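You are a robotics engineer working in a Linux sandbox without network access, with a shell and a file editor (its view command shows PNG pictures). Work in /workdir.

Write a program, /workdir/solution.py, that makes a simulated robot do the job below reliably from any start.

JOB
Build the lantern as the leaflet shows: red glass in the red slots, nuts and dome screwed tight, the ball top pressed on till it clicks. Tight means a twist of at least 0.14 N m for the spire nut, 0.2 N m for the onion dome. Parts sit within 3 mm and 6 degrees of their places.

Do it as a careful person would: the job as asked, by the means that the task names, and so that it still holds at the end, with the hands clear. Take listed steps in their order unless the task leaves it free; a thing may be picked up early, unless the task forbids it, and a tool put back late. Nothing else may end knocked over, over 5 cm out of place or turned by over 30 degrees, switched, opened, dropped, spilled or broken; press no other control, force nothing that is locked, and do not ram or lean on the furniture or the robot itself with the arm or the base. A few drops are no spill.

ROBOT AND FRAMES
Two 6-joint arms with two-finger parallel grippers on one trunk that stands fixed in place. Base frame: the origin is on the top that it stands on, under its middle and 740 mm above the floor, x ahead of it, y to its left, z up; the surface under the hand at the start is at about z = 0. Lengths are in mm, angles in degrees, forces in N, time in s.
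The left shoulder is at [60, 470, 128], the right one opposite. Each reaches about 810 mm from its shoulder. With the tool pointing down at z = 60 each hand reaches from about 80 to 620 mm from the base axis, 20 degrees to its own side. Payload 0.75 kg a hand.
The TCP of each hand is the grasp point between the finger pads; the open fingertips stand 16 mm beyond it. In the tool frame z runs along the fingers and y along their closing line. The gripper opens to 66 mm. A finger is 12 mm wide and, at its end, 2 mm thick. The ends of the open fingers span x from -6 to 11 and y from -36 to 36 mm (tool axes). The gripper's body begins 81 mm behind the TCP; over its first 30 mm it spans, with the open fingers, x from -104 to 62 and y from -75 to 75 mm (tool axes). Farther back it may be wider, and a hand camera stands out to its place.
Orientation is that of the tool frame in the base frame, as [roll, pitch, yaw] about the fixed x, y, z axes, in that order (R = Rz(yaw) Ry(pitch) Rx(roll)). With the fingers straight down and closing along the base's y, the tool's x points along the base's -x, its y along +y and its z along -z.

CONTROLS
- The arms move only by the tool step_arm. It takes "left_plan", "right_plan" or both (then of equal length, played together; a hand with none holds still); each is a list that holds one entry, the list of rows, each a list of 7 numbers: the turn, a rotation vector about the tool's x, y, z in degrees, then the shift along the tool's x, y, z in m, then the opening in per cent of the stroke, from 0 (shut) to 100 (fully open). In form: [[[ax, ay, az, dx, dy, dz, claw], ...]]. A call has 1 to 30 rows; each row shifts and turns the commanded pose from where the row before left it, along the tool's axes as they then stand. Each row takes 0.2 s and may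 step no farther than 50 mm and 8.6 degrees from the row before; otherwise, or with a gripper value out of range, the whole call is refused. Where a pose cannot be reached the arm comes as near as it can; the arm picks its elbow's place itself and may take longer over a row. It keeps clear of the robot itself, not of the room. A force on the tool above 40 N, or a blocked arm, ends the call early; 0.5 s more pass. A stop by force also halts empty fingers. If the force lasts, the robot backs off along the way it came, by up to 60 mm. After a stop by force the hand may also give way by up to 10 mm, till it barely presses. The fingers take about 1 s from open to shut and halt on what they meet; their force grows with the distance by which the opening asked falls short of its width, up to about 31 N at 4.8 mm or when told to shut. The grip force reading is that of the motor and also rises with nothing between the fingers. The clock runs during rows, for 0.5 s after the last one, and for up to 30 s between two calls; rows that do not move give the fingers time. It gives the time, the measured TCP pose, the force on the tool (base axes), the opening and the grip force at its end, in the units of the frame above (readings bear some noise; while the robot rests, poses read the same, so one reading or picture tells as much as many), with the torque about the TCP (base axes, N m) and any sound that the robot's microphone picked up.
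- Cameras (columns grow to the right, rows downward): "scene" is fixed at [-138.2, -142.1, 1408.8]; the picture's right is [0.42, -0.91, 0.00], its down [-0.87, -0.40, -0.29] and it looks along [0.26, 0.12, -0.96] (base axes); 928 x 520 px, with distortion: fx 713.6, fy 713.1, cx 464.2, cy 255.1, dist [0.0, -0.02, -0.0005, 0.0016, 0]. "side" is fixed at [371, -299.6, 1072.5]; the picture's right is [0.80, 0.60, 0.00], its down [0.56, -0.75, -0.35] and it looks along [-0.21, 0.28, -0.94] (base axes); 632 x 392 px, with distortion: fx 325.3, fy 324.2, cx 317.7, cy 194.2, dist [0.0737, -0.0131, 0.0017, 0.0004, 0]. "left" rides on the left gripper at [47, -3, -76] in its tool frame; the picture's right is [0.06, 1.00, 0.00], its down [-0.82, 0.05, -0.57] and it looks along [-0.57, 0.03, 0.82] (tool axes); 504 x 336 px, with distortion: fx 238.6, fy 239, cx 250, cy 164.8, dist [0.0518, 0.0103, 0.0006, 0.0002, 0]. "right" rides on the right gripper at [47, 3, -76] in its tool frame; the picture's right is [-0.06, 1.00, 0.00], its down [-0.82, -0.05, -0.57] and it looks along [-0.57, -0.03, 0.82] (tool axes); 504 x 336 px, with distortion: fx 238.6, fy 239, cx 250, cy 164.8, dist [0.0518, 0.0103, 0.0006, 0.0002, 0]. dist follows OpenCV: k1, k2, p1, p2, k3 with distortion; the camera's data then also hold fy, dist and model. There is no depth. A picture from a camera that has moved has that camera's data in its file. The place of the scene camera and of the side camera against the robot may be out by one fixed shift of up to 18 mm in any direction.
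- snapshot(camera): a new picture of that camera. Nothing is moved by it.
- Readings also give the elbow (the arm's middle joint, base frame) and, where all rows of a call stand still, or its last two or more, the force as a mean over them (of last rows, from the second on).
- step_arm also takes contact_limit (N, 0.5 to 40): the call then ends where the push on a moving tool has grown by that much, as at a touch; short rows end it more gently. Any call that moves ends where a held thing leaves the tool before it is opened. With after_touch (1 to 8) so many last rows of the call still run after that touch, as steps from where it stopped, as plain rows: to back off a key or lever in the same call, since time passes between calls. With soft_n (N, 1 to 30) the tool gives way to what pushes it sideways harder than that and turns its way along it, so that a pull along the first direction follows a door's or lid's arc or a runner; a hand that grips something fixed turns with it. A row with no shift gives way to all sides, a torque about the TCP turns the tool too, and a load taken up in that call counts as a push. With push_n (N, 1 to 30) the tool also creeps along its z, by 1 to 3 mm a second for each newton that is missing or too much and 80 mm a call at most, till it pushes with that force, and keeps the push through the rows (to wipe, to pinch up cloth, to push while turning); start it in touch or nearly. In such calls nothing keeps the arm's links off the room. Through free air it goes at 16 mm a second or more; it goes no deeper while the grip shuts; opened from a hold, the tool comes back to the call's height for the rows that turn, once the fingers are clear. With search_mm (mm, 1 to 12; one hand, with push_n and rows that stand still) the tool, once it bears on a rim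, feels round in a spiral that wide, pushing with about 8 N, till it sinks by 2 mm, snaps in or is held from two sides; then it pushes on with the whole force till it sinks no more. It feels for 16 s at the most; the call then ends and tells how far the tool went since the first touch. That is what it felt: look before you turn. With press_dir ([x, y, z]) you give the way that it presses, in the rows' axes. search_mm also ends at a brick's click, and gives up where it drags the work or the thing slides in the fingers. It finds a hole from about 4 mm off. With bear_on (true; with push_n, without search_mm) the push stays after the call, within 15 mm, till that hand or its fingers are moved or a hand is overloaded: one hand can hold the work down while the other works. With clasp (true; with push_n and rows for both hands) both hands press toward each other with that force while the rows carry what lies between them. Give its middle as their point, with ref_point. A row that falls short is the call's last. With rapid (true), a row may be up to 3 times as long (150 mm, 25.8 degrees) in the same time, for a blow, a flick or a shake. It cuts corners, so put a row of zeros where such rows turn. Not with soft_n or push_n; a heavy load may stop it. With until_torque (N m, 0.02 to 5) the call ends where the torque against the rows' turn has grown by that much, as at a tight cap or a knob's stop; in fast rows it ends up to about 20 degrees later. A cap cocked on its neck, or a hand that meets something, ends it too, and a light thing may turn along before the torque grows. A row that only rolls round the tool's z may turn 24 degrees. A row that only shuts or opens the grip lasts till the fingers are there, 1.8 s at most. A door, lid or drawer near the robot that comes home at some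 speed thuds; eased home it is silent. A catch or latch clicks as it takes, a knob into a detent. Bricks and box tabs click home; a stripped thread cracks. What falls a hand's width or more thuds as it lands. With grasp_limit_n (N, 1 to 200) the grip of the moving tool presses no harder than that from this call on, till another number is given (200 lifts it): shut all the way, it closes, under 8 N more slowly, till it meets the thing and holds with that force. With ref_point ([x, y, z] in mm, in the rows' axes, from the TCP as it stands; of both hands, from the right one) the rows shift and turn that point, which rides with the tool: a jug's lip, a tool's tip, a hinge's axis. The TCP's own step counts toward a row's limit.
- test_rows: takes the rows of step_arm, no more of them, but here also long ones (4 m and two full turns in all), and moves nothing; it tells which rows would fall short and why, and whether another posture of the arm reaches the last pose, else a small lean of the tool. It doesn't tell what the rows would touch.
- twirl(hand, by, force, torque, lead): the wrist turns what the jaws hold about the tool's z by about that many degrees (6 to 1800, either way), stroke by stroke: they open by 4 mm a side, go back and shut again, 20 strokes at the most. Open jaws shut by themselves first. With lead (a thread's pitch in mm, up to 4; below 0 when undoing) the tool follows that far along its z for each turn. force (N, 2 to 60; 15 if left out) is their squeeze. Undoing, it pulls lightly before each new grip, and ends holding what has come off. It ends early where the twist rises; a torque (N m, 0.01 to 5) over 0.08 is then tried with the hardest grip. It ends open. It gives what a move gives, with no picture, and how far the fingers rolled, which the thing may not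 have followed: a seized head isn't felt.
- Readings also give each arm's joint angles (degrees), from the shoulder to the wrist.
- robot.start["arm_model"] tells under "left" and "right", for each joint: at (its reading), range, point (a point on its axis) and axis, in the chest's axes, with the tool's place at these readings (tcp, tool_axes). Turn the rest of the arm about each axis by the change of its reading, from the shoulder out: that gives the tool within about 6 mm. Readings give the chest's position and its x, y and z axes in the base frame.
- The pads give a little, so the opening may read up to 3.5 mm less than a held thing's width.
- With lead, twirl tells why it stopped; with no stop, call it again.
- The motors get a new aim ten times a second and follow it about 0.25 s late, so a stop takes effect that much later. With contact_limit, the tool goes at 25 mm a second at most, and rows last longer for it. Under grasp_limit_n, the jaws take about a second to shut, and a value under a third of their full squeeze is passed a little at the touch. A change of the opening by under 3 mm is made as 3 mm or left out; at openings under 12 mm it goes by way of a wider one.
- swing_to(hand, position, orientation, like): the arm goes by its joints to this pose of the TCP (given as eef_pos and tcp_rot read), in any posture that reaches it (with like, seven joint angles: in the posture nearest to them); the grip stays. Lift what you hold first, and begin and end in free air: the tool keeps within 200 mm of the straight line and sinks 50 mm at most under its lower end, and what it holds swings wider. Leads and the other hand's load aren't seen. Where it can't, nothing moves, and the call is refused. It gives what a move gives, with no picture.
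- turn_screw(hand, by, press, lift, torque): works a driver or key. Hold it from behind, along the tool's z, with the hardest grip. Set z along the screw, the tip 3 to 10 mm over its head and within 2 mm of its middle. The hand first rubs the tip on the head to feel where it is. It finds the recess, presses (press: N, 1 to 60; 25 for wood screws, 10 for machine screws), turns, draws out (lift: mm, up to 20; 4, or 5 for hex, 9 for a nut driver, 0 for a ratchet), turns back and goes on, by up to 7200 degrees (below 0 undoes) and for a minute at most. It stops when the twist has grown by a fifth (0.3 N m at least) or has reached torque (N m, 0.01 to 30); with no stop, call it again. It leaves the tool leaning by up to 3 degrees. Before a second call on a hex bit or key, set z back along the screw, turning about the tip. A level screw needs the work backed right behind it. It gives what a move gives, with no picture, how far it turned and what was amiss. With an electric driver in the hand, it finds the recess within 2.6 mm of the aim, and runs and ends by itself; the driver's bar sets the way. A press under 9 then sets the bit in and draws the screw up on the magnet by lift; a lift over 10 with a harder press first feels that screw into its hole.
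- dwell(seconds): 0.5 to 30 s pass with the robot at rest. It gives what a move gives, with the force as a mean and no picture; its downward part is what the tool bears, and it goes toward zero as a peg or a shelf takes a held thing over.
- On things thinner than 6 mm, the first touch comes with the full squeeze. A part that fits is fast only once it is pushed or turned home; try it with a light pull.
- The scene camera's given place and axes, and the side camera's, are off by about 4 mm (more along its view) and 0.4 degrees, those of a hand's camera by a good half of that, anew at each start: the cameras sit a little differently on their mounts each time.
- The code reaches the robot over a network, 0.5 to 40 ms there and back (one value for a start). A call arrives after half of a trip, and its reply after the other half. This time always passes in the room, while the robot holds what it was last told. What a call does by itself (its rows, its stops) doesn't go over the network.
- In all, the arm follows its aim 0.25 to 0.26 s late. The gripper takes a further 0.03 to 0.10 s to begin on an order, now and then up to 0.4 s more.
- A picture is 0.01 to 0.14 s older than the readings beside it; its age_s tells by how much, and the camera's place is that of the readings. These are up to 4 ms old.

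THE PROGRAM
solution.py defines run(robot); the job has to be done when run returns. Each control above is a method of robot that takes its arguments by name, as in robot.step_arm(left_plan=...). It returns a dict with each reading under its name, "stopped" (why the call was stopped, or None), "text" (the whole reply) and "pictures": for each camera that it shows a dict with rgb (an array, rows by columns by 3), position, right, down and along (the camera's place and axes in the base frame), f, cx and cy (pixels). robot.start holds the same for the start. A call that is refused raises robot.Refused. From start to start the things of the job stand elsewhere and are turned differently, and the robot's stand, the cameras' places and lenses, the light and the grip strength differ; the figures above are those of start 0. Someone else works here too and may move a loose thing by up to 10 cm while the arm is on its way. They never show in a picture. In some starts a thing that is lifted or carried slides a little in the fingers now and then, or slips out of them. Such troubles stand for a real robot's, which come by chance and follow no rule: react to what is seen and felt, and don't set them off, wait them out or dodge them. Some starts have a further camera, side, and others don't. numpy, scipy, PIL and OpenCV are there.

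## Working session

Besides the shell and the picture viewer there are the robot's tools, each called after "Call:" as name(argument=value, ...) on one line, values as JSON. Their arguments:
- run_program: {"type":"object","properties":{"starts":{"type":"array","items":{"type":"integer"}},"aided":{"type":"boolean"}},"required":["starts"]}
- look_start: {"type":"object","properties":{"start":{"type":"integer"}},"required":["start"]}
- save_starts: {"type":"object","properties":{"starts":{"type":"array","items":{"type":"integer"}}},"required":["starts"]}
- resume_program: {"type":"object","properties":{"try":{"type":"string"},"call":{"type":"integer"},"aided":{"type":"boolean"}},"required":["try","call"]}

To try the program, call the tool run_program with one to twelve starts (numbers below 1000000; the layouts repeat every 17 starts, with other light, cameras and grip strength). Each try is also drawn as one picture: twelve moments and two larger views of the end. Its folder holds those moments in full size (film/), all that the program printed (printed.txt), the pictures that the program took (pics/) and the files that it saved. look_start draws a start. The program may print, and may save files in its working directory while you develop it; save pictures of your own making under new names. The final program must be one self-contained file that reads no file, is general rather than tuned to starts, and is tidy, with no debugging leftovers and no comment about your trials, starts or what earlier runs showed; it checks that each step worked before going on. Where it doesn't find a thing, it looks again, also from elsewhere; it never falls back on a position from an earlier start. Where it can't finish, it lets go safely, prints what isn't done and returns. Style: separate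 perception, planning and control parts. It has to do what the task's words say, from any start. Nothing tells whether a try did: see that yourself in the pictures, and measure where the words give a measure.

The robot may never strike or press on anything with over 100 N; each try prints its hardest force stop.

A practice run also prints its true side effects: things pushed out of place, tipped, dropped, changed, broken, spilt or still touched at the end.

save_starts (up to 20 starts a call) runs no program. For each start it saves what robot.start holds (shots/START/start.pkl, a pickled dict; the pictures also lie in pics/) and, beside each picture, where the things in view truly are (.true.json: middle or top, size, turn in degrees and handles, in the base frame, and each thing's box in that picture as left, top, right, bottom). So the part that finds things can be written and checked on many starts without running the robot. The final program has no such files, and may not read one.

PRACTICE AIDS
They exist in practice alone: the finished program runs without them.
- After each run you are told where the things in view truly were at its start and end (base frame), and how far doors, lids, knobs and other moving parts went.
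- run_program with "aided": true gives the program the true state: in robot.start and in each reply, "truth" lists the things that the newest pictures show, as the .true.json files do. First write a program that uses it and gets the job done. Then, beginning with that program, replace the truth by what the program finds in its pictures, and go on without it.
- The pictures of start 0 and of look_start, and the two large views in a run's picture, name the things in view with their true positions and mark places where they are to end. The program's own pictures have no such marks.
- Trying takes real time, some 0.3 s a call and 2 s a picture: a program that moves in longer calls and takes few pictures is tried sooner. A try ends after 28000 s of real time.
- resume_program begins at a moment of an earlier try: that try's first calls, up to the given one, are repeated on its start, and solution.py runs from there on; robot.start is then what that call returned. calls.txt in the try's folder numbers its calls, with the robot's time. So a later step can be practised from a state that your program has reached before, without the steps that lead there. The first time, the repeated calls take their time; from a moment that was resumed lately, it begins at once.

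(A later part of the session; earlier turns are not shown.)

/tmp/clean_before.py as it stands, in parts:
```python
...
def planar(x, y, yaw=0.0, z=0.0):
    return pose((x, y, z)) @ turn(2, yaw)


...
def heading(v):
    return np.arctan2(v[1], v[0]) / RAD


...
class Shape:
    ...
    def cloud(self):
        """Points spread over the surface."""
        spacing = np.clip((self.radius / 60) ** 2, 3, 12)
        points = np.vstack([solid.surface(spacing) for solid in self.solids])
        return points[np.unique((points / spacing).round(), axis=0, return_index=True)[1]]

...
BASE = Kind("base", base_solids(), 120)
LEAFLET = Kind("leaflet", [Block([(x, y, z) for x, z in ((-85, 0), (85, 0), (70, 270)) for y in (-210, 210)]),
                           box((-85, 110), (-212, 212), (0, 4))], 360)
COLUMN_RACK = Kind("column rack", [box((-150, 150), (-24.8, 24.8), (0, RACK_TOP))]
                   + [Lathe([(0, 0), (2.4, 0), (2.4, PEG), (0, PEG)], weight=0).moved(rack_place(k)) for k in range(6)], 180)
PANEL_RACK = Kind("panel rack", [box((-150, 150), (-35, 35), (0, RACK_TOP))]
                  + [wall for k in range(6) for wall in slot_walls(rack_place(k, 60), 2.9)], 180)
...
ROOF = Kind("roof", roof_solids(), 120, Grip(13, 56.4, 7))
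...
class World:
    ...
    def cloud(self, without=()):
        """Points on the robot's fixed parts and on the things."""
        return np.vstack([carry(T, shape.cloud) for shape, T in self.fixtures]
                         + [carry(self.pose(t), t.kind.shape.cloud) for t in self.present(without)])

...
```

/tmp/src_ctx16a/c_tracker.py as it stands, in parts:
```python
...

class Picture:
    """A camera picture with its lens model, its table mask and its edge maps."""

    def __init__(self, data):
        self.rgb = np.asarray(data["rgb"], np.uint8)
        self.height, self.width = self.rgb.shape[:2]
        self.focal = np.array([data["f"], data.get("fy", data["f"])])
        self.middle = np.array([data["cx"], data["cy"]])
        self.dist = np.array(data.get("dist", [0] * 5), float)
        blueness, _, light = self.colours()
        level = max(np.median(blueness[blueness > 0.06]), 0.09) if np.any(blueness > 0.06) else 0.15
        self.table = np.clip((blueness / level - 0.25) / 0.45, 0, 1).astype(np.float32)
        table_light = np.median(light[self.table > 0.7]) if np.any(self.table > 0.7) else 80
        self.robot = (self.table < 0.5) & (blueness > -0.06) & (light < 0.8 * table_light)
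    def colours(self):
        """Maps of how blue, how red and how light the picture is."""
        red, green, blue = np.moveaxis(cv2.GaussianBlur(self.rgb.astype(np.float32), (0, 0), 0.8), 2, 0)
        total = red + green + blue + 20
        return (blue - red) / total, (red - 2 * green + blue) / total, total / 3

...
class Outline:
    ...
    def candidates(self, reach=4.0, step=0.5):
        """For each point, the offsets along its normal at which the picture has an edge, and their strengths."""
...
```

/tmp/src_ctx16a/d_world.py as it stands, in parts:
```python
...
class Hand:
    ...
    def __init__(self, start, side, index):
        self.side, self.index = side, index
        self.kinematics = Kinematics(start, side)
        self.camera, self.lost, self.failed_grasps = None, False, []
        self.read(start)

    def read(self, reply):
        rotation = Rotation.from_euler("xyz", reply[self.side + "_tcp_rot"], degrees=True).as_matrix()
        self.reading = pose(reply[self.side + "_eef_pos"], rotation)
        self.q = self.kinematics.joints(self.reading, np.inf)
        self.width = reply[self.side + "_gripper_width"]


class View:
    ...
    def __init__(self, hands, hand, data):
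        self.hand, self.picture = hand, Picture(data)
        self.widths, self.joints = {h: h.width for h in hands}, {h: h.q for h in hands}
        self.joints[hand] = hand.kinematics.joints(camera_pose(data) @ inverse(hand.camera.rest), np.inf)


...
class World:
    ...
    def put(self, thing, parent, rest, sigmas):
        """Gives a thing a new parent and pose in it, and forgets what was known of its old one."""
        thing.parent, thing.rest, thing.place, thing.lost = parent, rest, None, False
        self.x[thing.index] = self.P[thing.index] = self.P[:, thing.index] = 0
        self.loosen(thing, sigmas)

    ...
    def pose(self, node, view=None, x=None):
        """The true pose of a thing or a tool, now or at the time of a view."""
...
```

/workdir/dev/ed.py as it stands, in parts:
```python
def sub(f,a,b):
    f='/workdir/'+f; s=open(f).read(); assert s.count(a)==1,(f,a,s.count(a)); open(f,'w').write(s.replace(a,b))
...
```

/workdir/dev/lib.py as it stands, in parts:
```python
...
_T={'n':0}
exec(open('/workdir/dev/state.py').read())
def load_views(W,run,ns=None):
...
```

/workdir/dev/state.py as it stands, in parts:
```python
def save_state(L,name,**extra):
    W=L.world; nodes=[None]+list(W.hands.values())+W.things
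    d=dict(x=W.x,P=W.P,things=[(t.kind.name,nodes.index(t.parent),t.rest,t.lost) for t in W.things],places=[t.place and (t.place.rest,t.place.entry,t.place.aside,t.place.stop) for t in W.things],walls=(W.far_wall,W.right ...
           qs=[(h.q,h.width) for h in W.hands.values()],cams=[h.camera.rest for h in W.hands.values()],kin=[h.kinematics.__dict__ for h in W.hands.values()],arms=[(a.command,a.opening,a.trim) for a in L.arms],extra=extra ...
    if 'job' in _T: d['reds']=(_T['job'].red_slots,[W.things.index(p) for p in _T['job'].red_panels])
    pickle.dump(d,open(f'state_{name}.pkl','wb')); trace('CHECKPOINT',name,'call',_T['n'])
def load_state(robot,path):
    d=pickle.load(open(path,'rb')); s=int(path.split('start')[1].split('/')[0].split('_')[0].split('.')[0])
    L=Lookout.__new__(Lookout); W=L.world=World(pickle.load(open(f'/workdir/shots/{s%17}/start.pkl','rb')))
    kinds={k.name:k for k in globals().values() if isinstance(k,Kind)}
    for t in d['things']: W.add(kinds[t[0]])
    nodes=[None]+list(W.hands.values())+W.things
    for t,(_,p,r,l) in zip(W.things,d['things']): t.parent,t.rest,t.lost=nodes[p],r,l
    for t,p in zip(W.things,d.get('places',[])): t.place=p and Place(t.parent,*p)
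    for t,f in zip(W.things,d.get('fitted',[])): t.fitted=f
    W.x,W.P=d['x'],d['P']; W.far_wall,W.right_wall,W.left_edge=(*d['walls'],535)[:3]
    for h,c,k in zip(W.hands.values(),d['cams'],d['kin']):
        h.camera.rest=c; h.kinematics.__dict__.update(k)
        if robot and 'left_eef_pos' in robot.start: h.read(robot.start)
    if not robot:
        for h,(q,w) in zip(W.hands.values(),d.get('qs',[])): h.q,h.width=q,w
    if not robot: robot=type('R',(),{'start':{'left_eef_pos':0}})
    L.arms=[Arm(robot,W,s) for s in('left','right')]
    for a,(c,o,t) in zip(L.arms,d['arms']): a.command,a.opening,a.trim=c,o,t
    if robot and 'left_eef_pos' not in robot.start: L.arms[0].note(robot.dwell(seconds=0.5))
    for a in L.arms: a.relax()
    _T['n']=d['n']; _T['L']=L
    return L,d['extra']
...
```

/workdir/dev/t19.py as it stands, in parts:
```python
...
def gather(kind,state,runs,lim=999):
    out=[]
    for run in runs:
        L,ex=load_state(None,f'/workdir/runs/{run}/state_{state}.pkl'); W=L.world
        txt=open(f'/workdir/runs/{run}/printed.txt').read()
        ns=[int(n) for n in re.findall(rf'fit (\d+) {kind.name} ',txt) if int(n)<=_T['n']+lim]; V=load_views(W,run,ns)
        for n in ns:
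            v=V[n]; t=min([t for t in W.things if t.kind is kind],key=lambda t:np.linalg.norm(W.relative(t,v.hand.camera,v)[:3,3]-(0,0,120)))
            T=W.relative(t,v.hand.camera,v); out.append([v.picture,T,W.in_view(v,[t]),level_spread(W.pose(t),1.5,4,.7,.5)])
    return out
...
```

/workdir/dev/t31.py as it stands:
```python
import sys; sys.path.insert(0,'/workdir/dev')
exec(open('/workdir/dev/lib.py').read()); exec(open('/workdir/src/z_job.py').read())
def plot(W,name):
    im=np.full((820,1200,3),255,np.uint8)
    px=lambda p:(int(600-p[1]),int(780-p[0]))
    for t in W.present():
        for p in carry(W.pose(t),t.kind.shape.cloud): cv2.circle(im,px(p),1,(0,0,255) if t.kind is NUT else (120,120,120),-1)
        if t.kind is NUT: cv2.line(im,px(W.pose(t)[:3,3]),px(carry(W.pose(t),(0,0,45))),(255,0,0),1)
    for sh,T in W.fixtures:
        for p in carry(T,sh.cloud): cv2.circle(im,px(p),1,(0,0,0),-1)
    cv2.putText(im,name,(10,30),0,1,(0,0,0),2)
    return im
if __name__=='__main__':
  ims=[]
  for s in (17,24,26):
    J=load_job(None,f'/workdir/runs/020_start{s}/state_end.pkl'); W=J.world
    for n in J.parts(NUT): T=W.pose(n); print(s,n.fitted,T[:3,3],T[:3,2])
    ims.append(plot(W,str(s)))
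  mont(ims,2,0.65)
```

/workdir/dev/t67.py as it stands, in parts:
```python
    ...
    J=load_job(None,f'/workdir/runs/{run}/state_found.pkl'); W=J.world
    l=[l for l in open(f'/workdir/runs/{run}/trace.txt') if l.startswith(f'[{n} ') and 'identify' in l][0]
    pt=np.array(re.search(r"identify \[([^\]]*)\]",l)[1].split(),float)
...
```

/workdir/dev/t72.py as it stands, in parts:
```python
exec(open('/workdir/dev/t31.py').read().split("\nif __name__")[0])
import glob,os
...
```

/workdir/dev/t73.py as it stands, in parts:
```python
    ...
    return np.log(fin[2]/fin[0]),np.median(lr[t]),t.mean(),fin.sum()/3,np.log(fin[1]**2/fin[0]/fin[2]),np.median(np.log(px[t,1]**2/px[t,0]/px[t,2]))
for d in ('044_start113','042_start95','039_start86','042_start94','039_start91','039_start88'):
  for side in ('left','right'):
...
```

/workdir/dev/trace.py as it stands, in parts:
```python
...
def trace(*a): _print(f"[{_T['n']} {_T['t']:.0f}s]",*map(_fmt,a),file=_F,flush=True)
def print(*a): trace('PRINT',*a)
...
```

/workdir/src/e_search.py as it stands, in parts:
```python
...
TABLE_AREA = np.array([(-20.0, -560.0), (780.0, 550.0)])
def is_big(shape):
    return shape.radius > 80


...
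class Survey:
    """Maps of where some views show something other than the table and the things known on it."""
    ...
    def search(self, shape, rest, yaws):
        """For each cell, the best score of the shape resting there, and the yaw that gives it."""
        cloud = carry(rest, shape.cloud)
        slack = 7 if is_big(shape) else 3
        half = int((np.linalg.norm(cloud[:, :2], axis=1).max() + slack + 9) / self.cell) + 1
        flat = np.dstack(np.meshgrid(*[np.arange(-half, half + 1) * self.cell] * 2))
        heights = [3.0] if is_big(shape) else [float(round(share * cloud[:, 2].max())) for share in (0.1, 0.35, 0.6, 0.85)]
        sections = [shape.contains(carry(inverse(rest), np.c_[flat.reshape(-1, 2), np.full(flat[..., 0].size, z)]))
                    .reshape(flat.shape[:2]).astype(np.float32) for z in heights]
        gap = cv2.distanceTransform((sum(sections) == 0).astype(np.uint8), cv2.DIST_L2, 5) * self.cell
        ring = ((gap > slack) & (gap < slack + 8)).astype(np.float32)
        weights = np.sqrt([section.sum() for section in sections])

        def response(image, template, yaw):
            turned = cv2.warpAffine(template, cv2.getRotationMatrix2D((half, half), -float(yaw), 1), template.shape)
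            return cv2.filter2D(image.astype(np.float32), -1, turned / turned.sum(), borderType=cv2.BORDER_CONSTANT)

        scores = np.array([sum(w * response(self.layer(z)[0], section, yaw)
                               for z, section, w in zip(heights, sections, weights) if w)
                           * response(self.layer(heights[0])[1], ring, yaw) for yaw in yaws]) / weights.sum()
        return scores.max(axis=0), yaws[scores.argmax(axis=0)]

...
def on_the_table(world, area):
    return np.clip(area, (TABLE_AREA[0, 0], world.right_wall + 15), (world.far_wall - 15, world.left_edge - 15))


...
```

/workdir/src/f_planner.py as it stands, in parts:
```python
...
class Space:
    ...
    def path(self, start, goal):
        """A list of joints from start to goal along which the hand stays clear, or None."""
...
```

```bash
cd /workdir; export OMP_NUM_THREADS=1 OPENBLAS_NUM_THREADS=1; grep -n "Picture(" -r src dev/lib.py dev/state.py dev/trace.py; python3 - <<'E'
exec(open('/workdir/dev/ed.py').read())
sub('src/c_tracker.py','''class Picture:
    """A camera picture with its lens model, its table mask and its edge maps."""

    def __init__(self, data):
        self.rgb = np.asarray(data["rgb"], np.uint8)
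''','''TABLE_BLUE_TO_RED = 1.34


def blue_gain(rgb):
    """The gain on blue that undoes a camera's colour cast, from a picture that shows much of the blue table."""
    red, green, blue = cv2.blur(np.asarray(rgb, np.float32), (5, 5)).reshape(-1, 3).T
    ratios = (blue / (red + 1))[green > 0.6 * np.percentile(green, 70)]
    return float(TABLE_BLUE_TO_RED / np.median(ratios[ratios > 0.88 * np.percentile(ratios, 92)]))


class Picture:
    """A camera picture with its lens model, its table mask and its edge maps."""

    def __init__(self, data, gain):
        self.rgb, self.gain = np.asarray(data["rgb"], np.uint8), gain
''')
sub('src/c_tracker.py','return (blue - red) / total, (red','return (np.minimum(self.gain * blue, 255) - red) / total, (red')
sub('src/d_world.py','''        self.camera, self.lost, self.failed_grasps = None, False, []
''','''        self.camera, self.lost, self.failed_grasps = None, False, []
        self.blue_gain = blue_gain(start["pictures"][side]["rgb"])
''')
sub('src/d_world.py','hand, Picture(data)','hand, Picture(data, hand.blue_gain)')
sub('dev/state.py',"""    if not robot:
        for h,(q,w)""","""    import os
    for h in W.hands.values():
        f=os.path.dirname(path)+f'/pics/000_{h.side}.png'
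        h.blue_gain=d['gains'][h.side] if 'gains' in d else blue_gain(cv2.imread(f)[...,::-1]) if os.path.exists(f) else 1.0
    if not robot:
        for h,(q,w)""")
sub('dev/state.py',"extra=extra,n=","extra=extra,gains={s:h.blue_gain for s,h in W.hands.items()},n=")
E
sed -n 1,25p dev/lib.py
cat > dev/t75.py <<'E'
exec(open('/workdir/dev/t31.py').read().split("\nif __name__")[0])
import glob,re
def study(run,state):
    L,ex=load_state(None,f'/workdir/runs/{run}/state_{state}.pkl'); W=L.world
    n=int(re.findall(r'\[(\d+) \d+s\] leaflet',open(f'/workdir/runs/{run}/trace.txt').read())[1])
    true={t.kind:W.pose(t) for t in W.things if t.kind in(LEAFLET,COLUMN_RACK,PANEL_RACK,ROOF)}
    if '113' in run: true={LEAFLET:planar(615,-30),COLUMN_RACK:planar(193,280),PANEL_RACK:planar(322,283),ROOF:planar(264,-408)}
    gains={h:h.blue_gain for h in W.hands.values()}; out=[]
    for mode in (0,1):
        for h in gains: h.blue_gain=gains[h] if mode else 1.0
        views=list(load_views(W,run,set(range(n+1))).values())
        for t in W.things: t.lost=t.kind is not BASE
        S=Survey(W,views,TABLE_AREA,5); c=S.candidates(LEAFLET,LEAFLET.shape,3)
        ok=[s for s,T in c if np.hypot(*(T-true[LEAFLET])[:2,3])<60]; bad=[s for s,T in c if np.hypot(*(T-true[LEAFLET])[:2,3])>60]
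        lf=W.things[1]; W.put(lf,None,true[LEAFLET],np.zeros(6))
        S=Survey(W,views,on_the_table(W,TABLE_AREA),4)
        r=[S.candidates(k,k.shape)[0] for k in(COLUMN_RACK,PANEL_RACK,ROOF)]
        out.append('leaf %.2f/%.2f'%(max(ok+[0]),max(bad+[0]))+' '+' '.join('%.2f%s'%(s,'' if np.hypot(*(T-true[k])[:2,3])<15 else '!') for (s,T),k in zip(r,(COLUMN_RACK,PANEL_RACK,ROOF))))
    print(run,np.round(list(gains.values()),2),' | '.join(out),flush=True)
runs=[('044_start113','big69')]+[(d.split('/')[-1],'found') for d in sorted(glob.glob('/workdir/runs/03[79]_start*')+glob.glob('/workdir/runs/042_start*'))]
for r in runs[int(sys.argv[1])::2]: study(*r)
E
(python3 dev/t75.py 0 > /tmp/o0 2>&1 &  python3 dev/t75.py 1 > /tmp/o1 2>&1; wait); cat /tmp/o0 /tmp/o1
```

```text
src/d_world.py:84:        self.hand, self.picture = hand, Picture(data)
import glob,os,pickle,json,time,sys
def trace(*a): print(*a)
def trace_fit(*a): pass
def trace_hunt(W,t,*a): print("hunted",*a)
for f in sorted(glob.glob('/workdir/src/[a-y]_*.py')): exec(compile(open(f).read(),f,'exec'))
from mont import mont
np.set_printoptions(linewidth=200,suppress=True,precision=2)
def campose(d):
    u,_,v=np.linalg.svd(np.array([d['right'],d['down'],d['along']]).T); return pose(d['position'],u@v)
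def loadpic(f):
    d=json.load(open(f[:-4]+'.json')); d['rgb']=cv2.imread(f)[...,::-1].copy(); return d
def draw(pic,items,s=2,crop=None,others=[],gamma=1,sp=3):
    im=cv2.resize((255*(pic.rgb[...,::-1]/255)**gamma).astype(np.uint8),None,fx=s,fy=s,interpolation=cv2.INTER_CUBIC)
    for i,(sh,T) in enumerate(items):
        o=Outline(pic,sh,T,others+items[:i]+items[i+1:],sp)
        for p,t in zip(o.pixels,o.on_table): cv2.circle(im,tuple(((p+.5)*s*16-8).astype(int)),10 if s<4 else 16,(0,255,0) if t else (255,0,255),-1,cv2.LINE_AA,4)
    if crop is not None:
        x0,y0,x1,y1=[max(0,int(c*s)) for c in crop]; im=im[y0:y1,x0:x1]
    return im
def tune(make,x0,views,steps,rounds=3,cov=np.diag([2,2,2,.7,.7,.7])**2):
    """views: list of [pic,T,others]; coordinate search on sharp edge score."""
    x=dict(x0)
    def score(x,update=False):
        sh=make(**x); t=0
        for v in views:
044_start113 [1.22 1.06] leaf 0.54/0.56 0.87 0.79! 0.98 | leaf 0.77/0.47 0.93 0.95 0.97
037_start69 [1.   0.87] leaf 0.77/0.39 0.96 0.87 0.95 | leaf 0.77/0.39 0.97 0.84 0.97
037_start71 [0.97 1.03] leaf 0.66/0.55 0.98 0.85 0.98 | leaf 0.65/0.55 0.99 0.85 0.97
037_start73 [1.07 1.01] leaf 0.71/0.43 0.95 0.80! 0.96 | leaf 0.75/0.43 0.94 0.84 0.96
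037_start75 [0.93 0.98] leaf 0.76/0.40 0.91 0.86 0.90 | leaf 0.75/0.40 0.91 0.84 0.90
037_start77 [1.07 0.99] leaf 0.74/0.52 0.94 0.93 0.95 | leaf 0.75/0.51 0.95 0.98 0.95
037_start79 [1.05 0.99] leaf 0.77/0.47 0.93 0.95 0.97 | leaf 0.77/0.47 0.93 0.96 0.97
039_start81 [0.98 1.01] leaf 0.71/0.36 0.93 0.97 0.96 | leaf 0.71/0.36 0.93 0.97 0.96
039_start83 [1.   0.96] leaf 0.78/0.47 0.98 0.82! 0.93 | leaf 0.78/0.47 0.98 0.83! 0.94
039_start85 [1.03 0.98] leaf 0.74/0.43 0.96 0.93 0.97 | leaf 0.76/0.43 0.96 0.93 0.97
039_start87 [1.04 0.96] leaf 0.74/0.55 0.97 0.90 0.97 | leaf 0.74/0.55 0.97 0.91 0.97
039_start89 [1.04 0.95] leaf 0.78/0.46 0.96 0.81! 0.96 | leaf 0.78/0.46 0.97 0.81! 0.96
039_start91 [1.07 1.1 ] leaf 0.62/0.45 0.98 0.91 0.97 | leaf 0.72/0.44 0.97 0.96 0.97
042_start101 [0.94 0.97] leaf 0.83/0.40 0.95 0.86 0.97 | leaf 0.83/0.40 0.95 0.85 0.97
042_start103 [1.02 1.01] leaf 0.76/0.40 0.98 0.81! 0.97 | leaf 0.77/0.40 0.98 0.81 0.97
042_start93 [0.97 1.  ] leaf 0.80/0.54 0.98 0.89 0.96 | leaf 0.80/0.54 0.98 0.88 0.96
042_start95 [0.91 1.04] leaf 0.73/0.39 0.96 0.89 0.99 | leaf 0.75/0.40 0.96 0.87 0.98
042_start97 [1.01 1.  ] leaf 0.80/0.45 0.95 0.87 0.98 | leaf 0.80/0.45 0.95 0.88 0.98
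042_start99 [1.04 1.01] leaf 0.74/0.46 0.98 0.81! 0.96 | leaf 0.75/0.46 0.97 0.82 0.96
037_start68 [0.97 0.9 ] leaf 0.75/0.43 0.97 0.96 0.96 | leaf 0.74/0.44 0.97 0.95 0.97
037_start70 [1.03 1.01] leaf 0.72/0.57 0.98 0.83 0.97 | leaf 0.73/0.56 0.98 0.85 0.97
037_start72 [0.96 1.04] leaf 0.75/0.45 0.97 0.86 0.97 | leaf 0.76/0.45 0.98 0.85 0.97
037_start74 [1.06 0.99] leaf 0.75/0.44 0.98 0.94 0.96 | leaf 0.76/0.44 0.98 0.95 0.96
037_start76 [1.06 0.99] leaf 0.73/0.54 0.98 0.88 0.96 | leaf 0.74/0.54 0.97 0.90 0.96
037_start78 [1.   1.02] leaf 0.76/0.39 0.96 0.87 0.98 | leaf 0.77/0.39 0.96 0.87 0.98
039_start80 [1.02 0.98] leaf 0.80/0.44 0.95 0.86 0.97 | leaf 0.80/0.44 0.95 0.87 0.97
039_start82 [1.02 0.98] leaf 0.74/0.46 0.98 0.84 0.97 | leaf 0.74/0.46 0.98 0.84 0.97
039_start84 [0.98 1.  ] leaf 0.83/0.41 0.96 0.84 0.97 | leaf 0.83/0.41 0.96 0.84 0.97
039_start86 [1.12 1.02] leaf 0.70/0.42 0.97 0.83! 0.97 | leaf 0.78/0.40 0.98 0.84 0.97
039_start88 [0.99 0.88] leaf 0.69/0.55 0.98 0.82 0.96 | leaf 0.66/0.55 0.98 0.82! 0.97
039_start90 [1.02 0.96] leaf 0.78/0.42 0.94 0.87 0.96 | leaf 0.77/0.42 0.94 0.88 0.96
042_start100 [1.   0.97] leaf 0.80/0.47 0.97 0.82! 0.94 | leaf 0.80/0.47 0.97 0.83! 0.94
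042_start102 [0.99 1.  ] leaf 0.77/0.44 0.98 0.93 0.97 | leaf 0.76/0.44 0.98 0.93 0.97
042_start92 [0.97 0.92] leaf 0.76/0.39 0.90 0.86 0.90 | leaf 0.74/0.39 0.90 0.85 0.90
042_start94 [1.08 1.  ] leaf 0.75/0.53 0.96 0.90 0.96 | leaf 0.77/0.51 0.96 0.98 0.96
042_start96 [0.99 0.98] leaf 0.77/0.47 0.93 0.96 0.96 | leaf 0.77/0.47 0.94 0.96 0.97
042_start98 [1.02 0.97] leaf 0.69/0.38 0.95 0.95 0.96 | leaf 0.68/0.37 0.95 0.95 0.96
```

```bash
cd /workdir; export OMP_NUM_THREADS=1 OPENBLAS_NUM_THREADS=1; python3 - <<'E'
exec(open('/workdir/dev/ed.py').read())
sub('src/e_search.py','''        heights = [3.0] if is_big(shape) else [float(round(share * cloud[:, 2].max())) for share in (0.1, 0.35, 0.6, 0.85)]
''','''        heights = (3.0, 150.0) if is_big(shape) else np.round(cloud[:, 2].max() * np.array([0.1, 0.35, 0.6, 0.85]))
''')
E
cat > dev/t76.py <<'E'
exec(open('/workdir/dev/t31.py').read().split("\nif __name__")[0])
import glob,re
def study(run,state):
    L,ex=load_state(None,f'/workdir/runs/{run}/state_{state}.pkl'); W=L.world
    n0,n=map(int,re.findall(r'\[(\d+) \d+s\] leaflet',open(f'/workdir/runs/{run}/trace.txt').read())[:2])
    true=planar(615,-30) if '113' in run else W.pose(W.things[1]); out=[]
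    for m in (n,n0):
        views=list(load_views(W,run,set(range(m+1))).values())
        for t in W.things: t.lost=t.kind is not BASE
        if m==n0:
            for h in W.hands.values(): W.x[h.index]=0; W.x[h.camera.index]=0
        S=Survey(W,views,TABLE_AREA,5); c=S.candidates(LEAFLET,LEAFLET.shape,3)
        bad=[s for s,T in c if np.hypot(*(T-true)[:2,3])>70]; s,T=c[0]
        out.append('%.2f/%.2f %s %d'%(s,max(bad+[0]),(T-true)[:2,3],round(heading(T[:,0])-heading(true[:,0]))))
    print(run,' | '.join(out),flush=True)
runs=[('044_start113','big69')]+[(d.split('/')[-1],'found') for d in sorted(glob.glob('/workdir/runs/039_start*')+glob.glob('/workdir/runs/042_start*'))]
for r in runs[int(sys.argv[1])::2]: study(*r)
E
(python3 dev/t76.py 0 > /tmp/o0 2>&1 &  python3 dev/t76.py 1 > /tmp/o1 2>&1; wait); cat /tmp/o0 /tmp/o1
```

```text
044_start113 0.77/0.54 [-5.  5.] 0 | 0.75/0.53 [  0. -10.] -4
039_start81 0.71/0.49 [0. 0.] 0 | 0.69/0.50 [ 10. -10.] 0
039_start83 0.78/0.55 [5. 0.] 0 | 0.76/0.54 [-20.  15.] 0
039_start85 0.76/0.51 [0. 0.] 0 | 0.73/0.50 [0. 5.] -4
039_start87 0.75/0.51 [0. 0.] 0 | 0.74/0.51 [0. 5.] 2
039_start89 0.78/0.55 [ 0. -5.] 0 | 0.66/0.55 [0. 5.] 0
039_start91 0.72/0.52 [5. 5.] 0 | 0.70/0.49 [-10. -35.] -6
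042_start101 0.83/0.54 [0. 0.] 0 | 0.63/0.52 [ 5. 15.] -2
042_start103 0.77/0.52 [0. 0.] 0 | 0.70/0.52 [10. -5.] 4
042_start93 0.81/0.52 [0. 0.] 0 | 0.72/0.51 [35.  0.] 0
042_start95 0.75/0.52 [0. 0.] 0 | 0.67/0.51 [ 10. -35.] -6
042_start97 0.80/0.55 [-5.  5.] 0 | 0.78/0.54 [10. 10.] 0
042_start99 0.75/0.54 [5. 0.] -2 | 0.69/0.51 [ 10. -15.] -4
039_start80 0.80/0.56 [0. 0.] 0 | 0.78/0.54 [20.  5.] 0
039_start82 0.74/0.53 [-5.  0.] -2 | 0.71/0.52 [  5. -20.] -4
039_start84 0.83/0.54 [0. 0.] 0 | 0.65/0.53 [10. 10.] -2
039_start86 0.79/0.53 [0. 0.] 0 | 0.73/0.52 [ 10. -10.] 4
039_start88 0.67/0.49 [-5.  0.] 0 | 0.66/0.48 [0. 0.] 0
039_start90 0.78/0.53 [-5.  0.] 0 | 0.60/0.50 [-20.  20.] -2
042_start100 0.80/0.55 [ 0. -5.] 0 | 0.76/0.54 [-20.  10.] -2
042_start102 0.77/0.51 [0. 0.] 0 | 0.74/0.50 [0. 5.] -4
042_start92 0.75/0.52 [5. 0.] 2 | 0.72/0.52 [-10.  10.] 8
042_start94 0.78/0.53 [0. 0.] 0 | 0.70/0.50 [ 5. 10.] -8
042_start96 0.77/0.54 [0. 0.] 0 | 0.74/0.53 [  5. -15.] -4
042_start98 0.70/0.51 [-5.  0.] 0 | 0.69/0.50 [ 5. -5.] 0
```

```bash
cd /workdir; export OMP_NUM_THREADS=1 OPENBLAS_NUM_THREADS=1; cat > dev/t77.py <<'E'
exec(open('/workdir/dev/t31.py').read().split("\nif __name__")[0])
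for run,state,n in (('044_start113','big69',69),('039_start88','found',68),('039_start87','found',68)):
    L,ex=load_state(None,f'/workdir/runs/{run}/state_{state}.pkl'); W=L.world
    views=list(load_views(W,run,set(range(n+1))).values())
    for t in W.things: t.lost=t.kind is not BASE
    print(run,[(round(float(s),2),T[:2,3]) for s,T in Survey(W,views,TABLE_AREA,5).candidates(LEAFLET,LEAFLET.shape,5)])
E
python3 dev/t77.py; python3 - <<'E'
import re
L=open('/workdir/runs/043_start108/calls.txt').read().split('\n')
print([l for l in L if 'swing' in l])
E
```

```text
044_start113 [(0.77, array([610., -25.])), (0.54, array([ 610., -255.])), (0.52, array([610., 205.])), (0.48, array([245., 325.])), (0.27, array([ 220., -330.]))]
039_start88 [(0.67, array([615.,  30.])), (0.49, array([615., 260.])), (0.46, array([345., 255.])), (0.45, array([ 615., -200.])), (0.26, array([375.,  30.]))]
039_start87 [(0.75, array([600.,  30.])), (0.51, array([610., 260.])), (0.5, array([ 585., -200.])), (0.48, array([340., 200.])), (0.27, array([ 335., -160.]))]
['1 0.8 s swing_to', '2 1.5 s swing_to', '862 1250.8 s swing_to', '1283 1740.9 s swing_to', '1285 1744.2 s swing_to']
```

View /workdir/runs/043_start108/film.png

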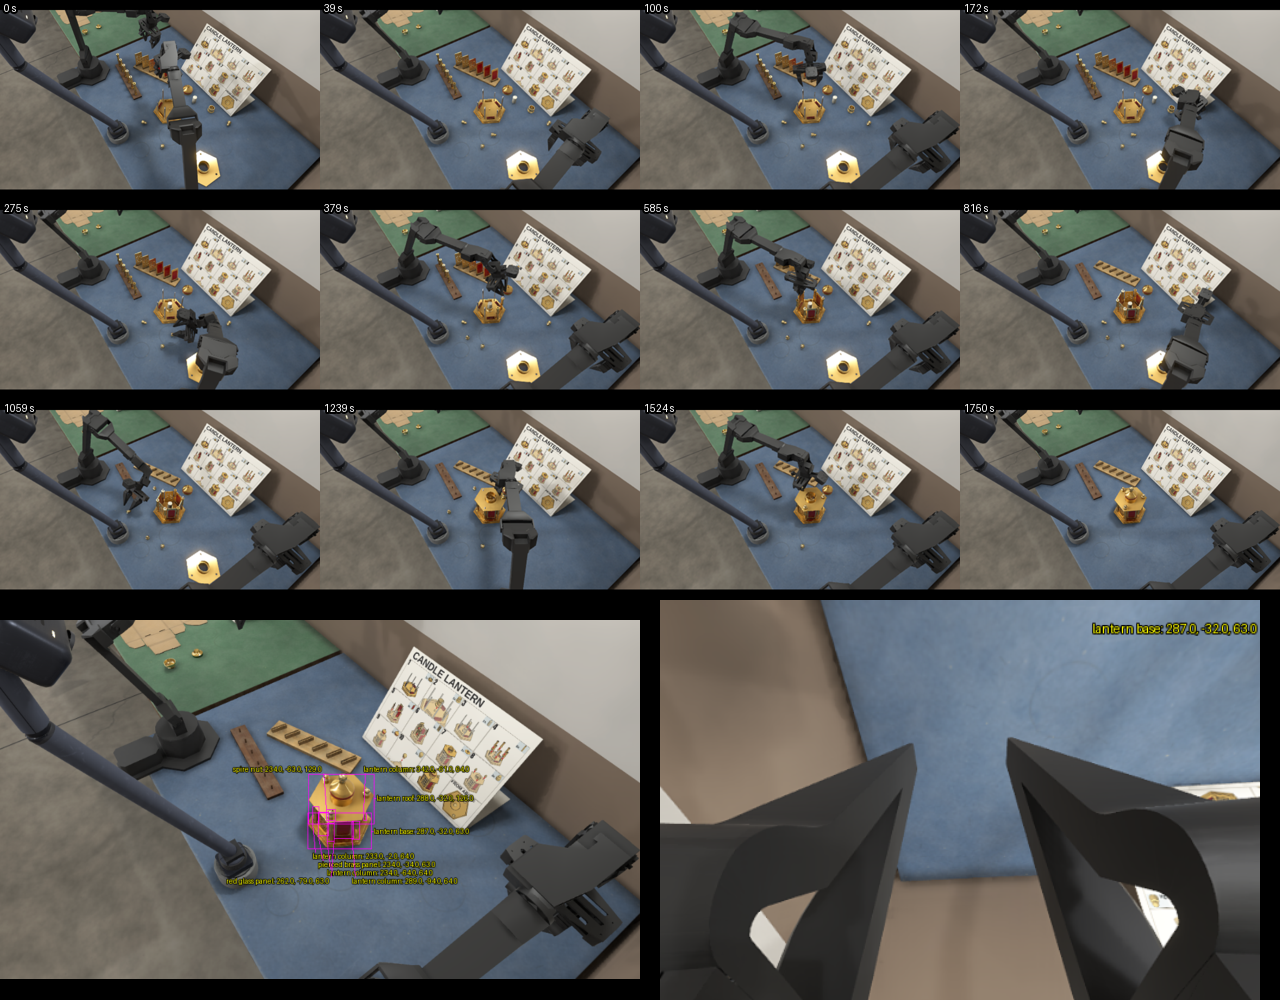

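```bash
cd /workdir; export OMP_NUM_THREADS=1 OPENBLAS_NUM_THREADS=1; python3 dev/names.py; python3 dev/build.py src/z_job.py dev/state.py dev/trace.py; rm -rf /tmp/src_ctx16b; cp -r src /tmp/src_ctx16b; df -h /workdir | tail -1; du -sh runs
```

```text
unused ['finger_solids', 'load_job']
unused methods []
/dev/vda        252G   13G   69G  16% /
9.3G	runs
```

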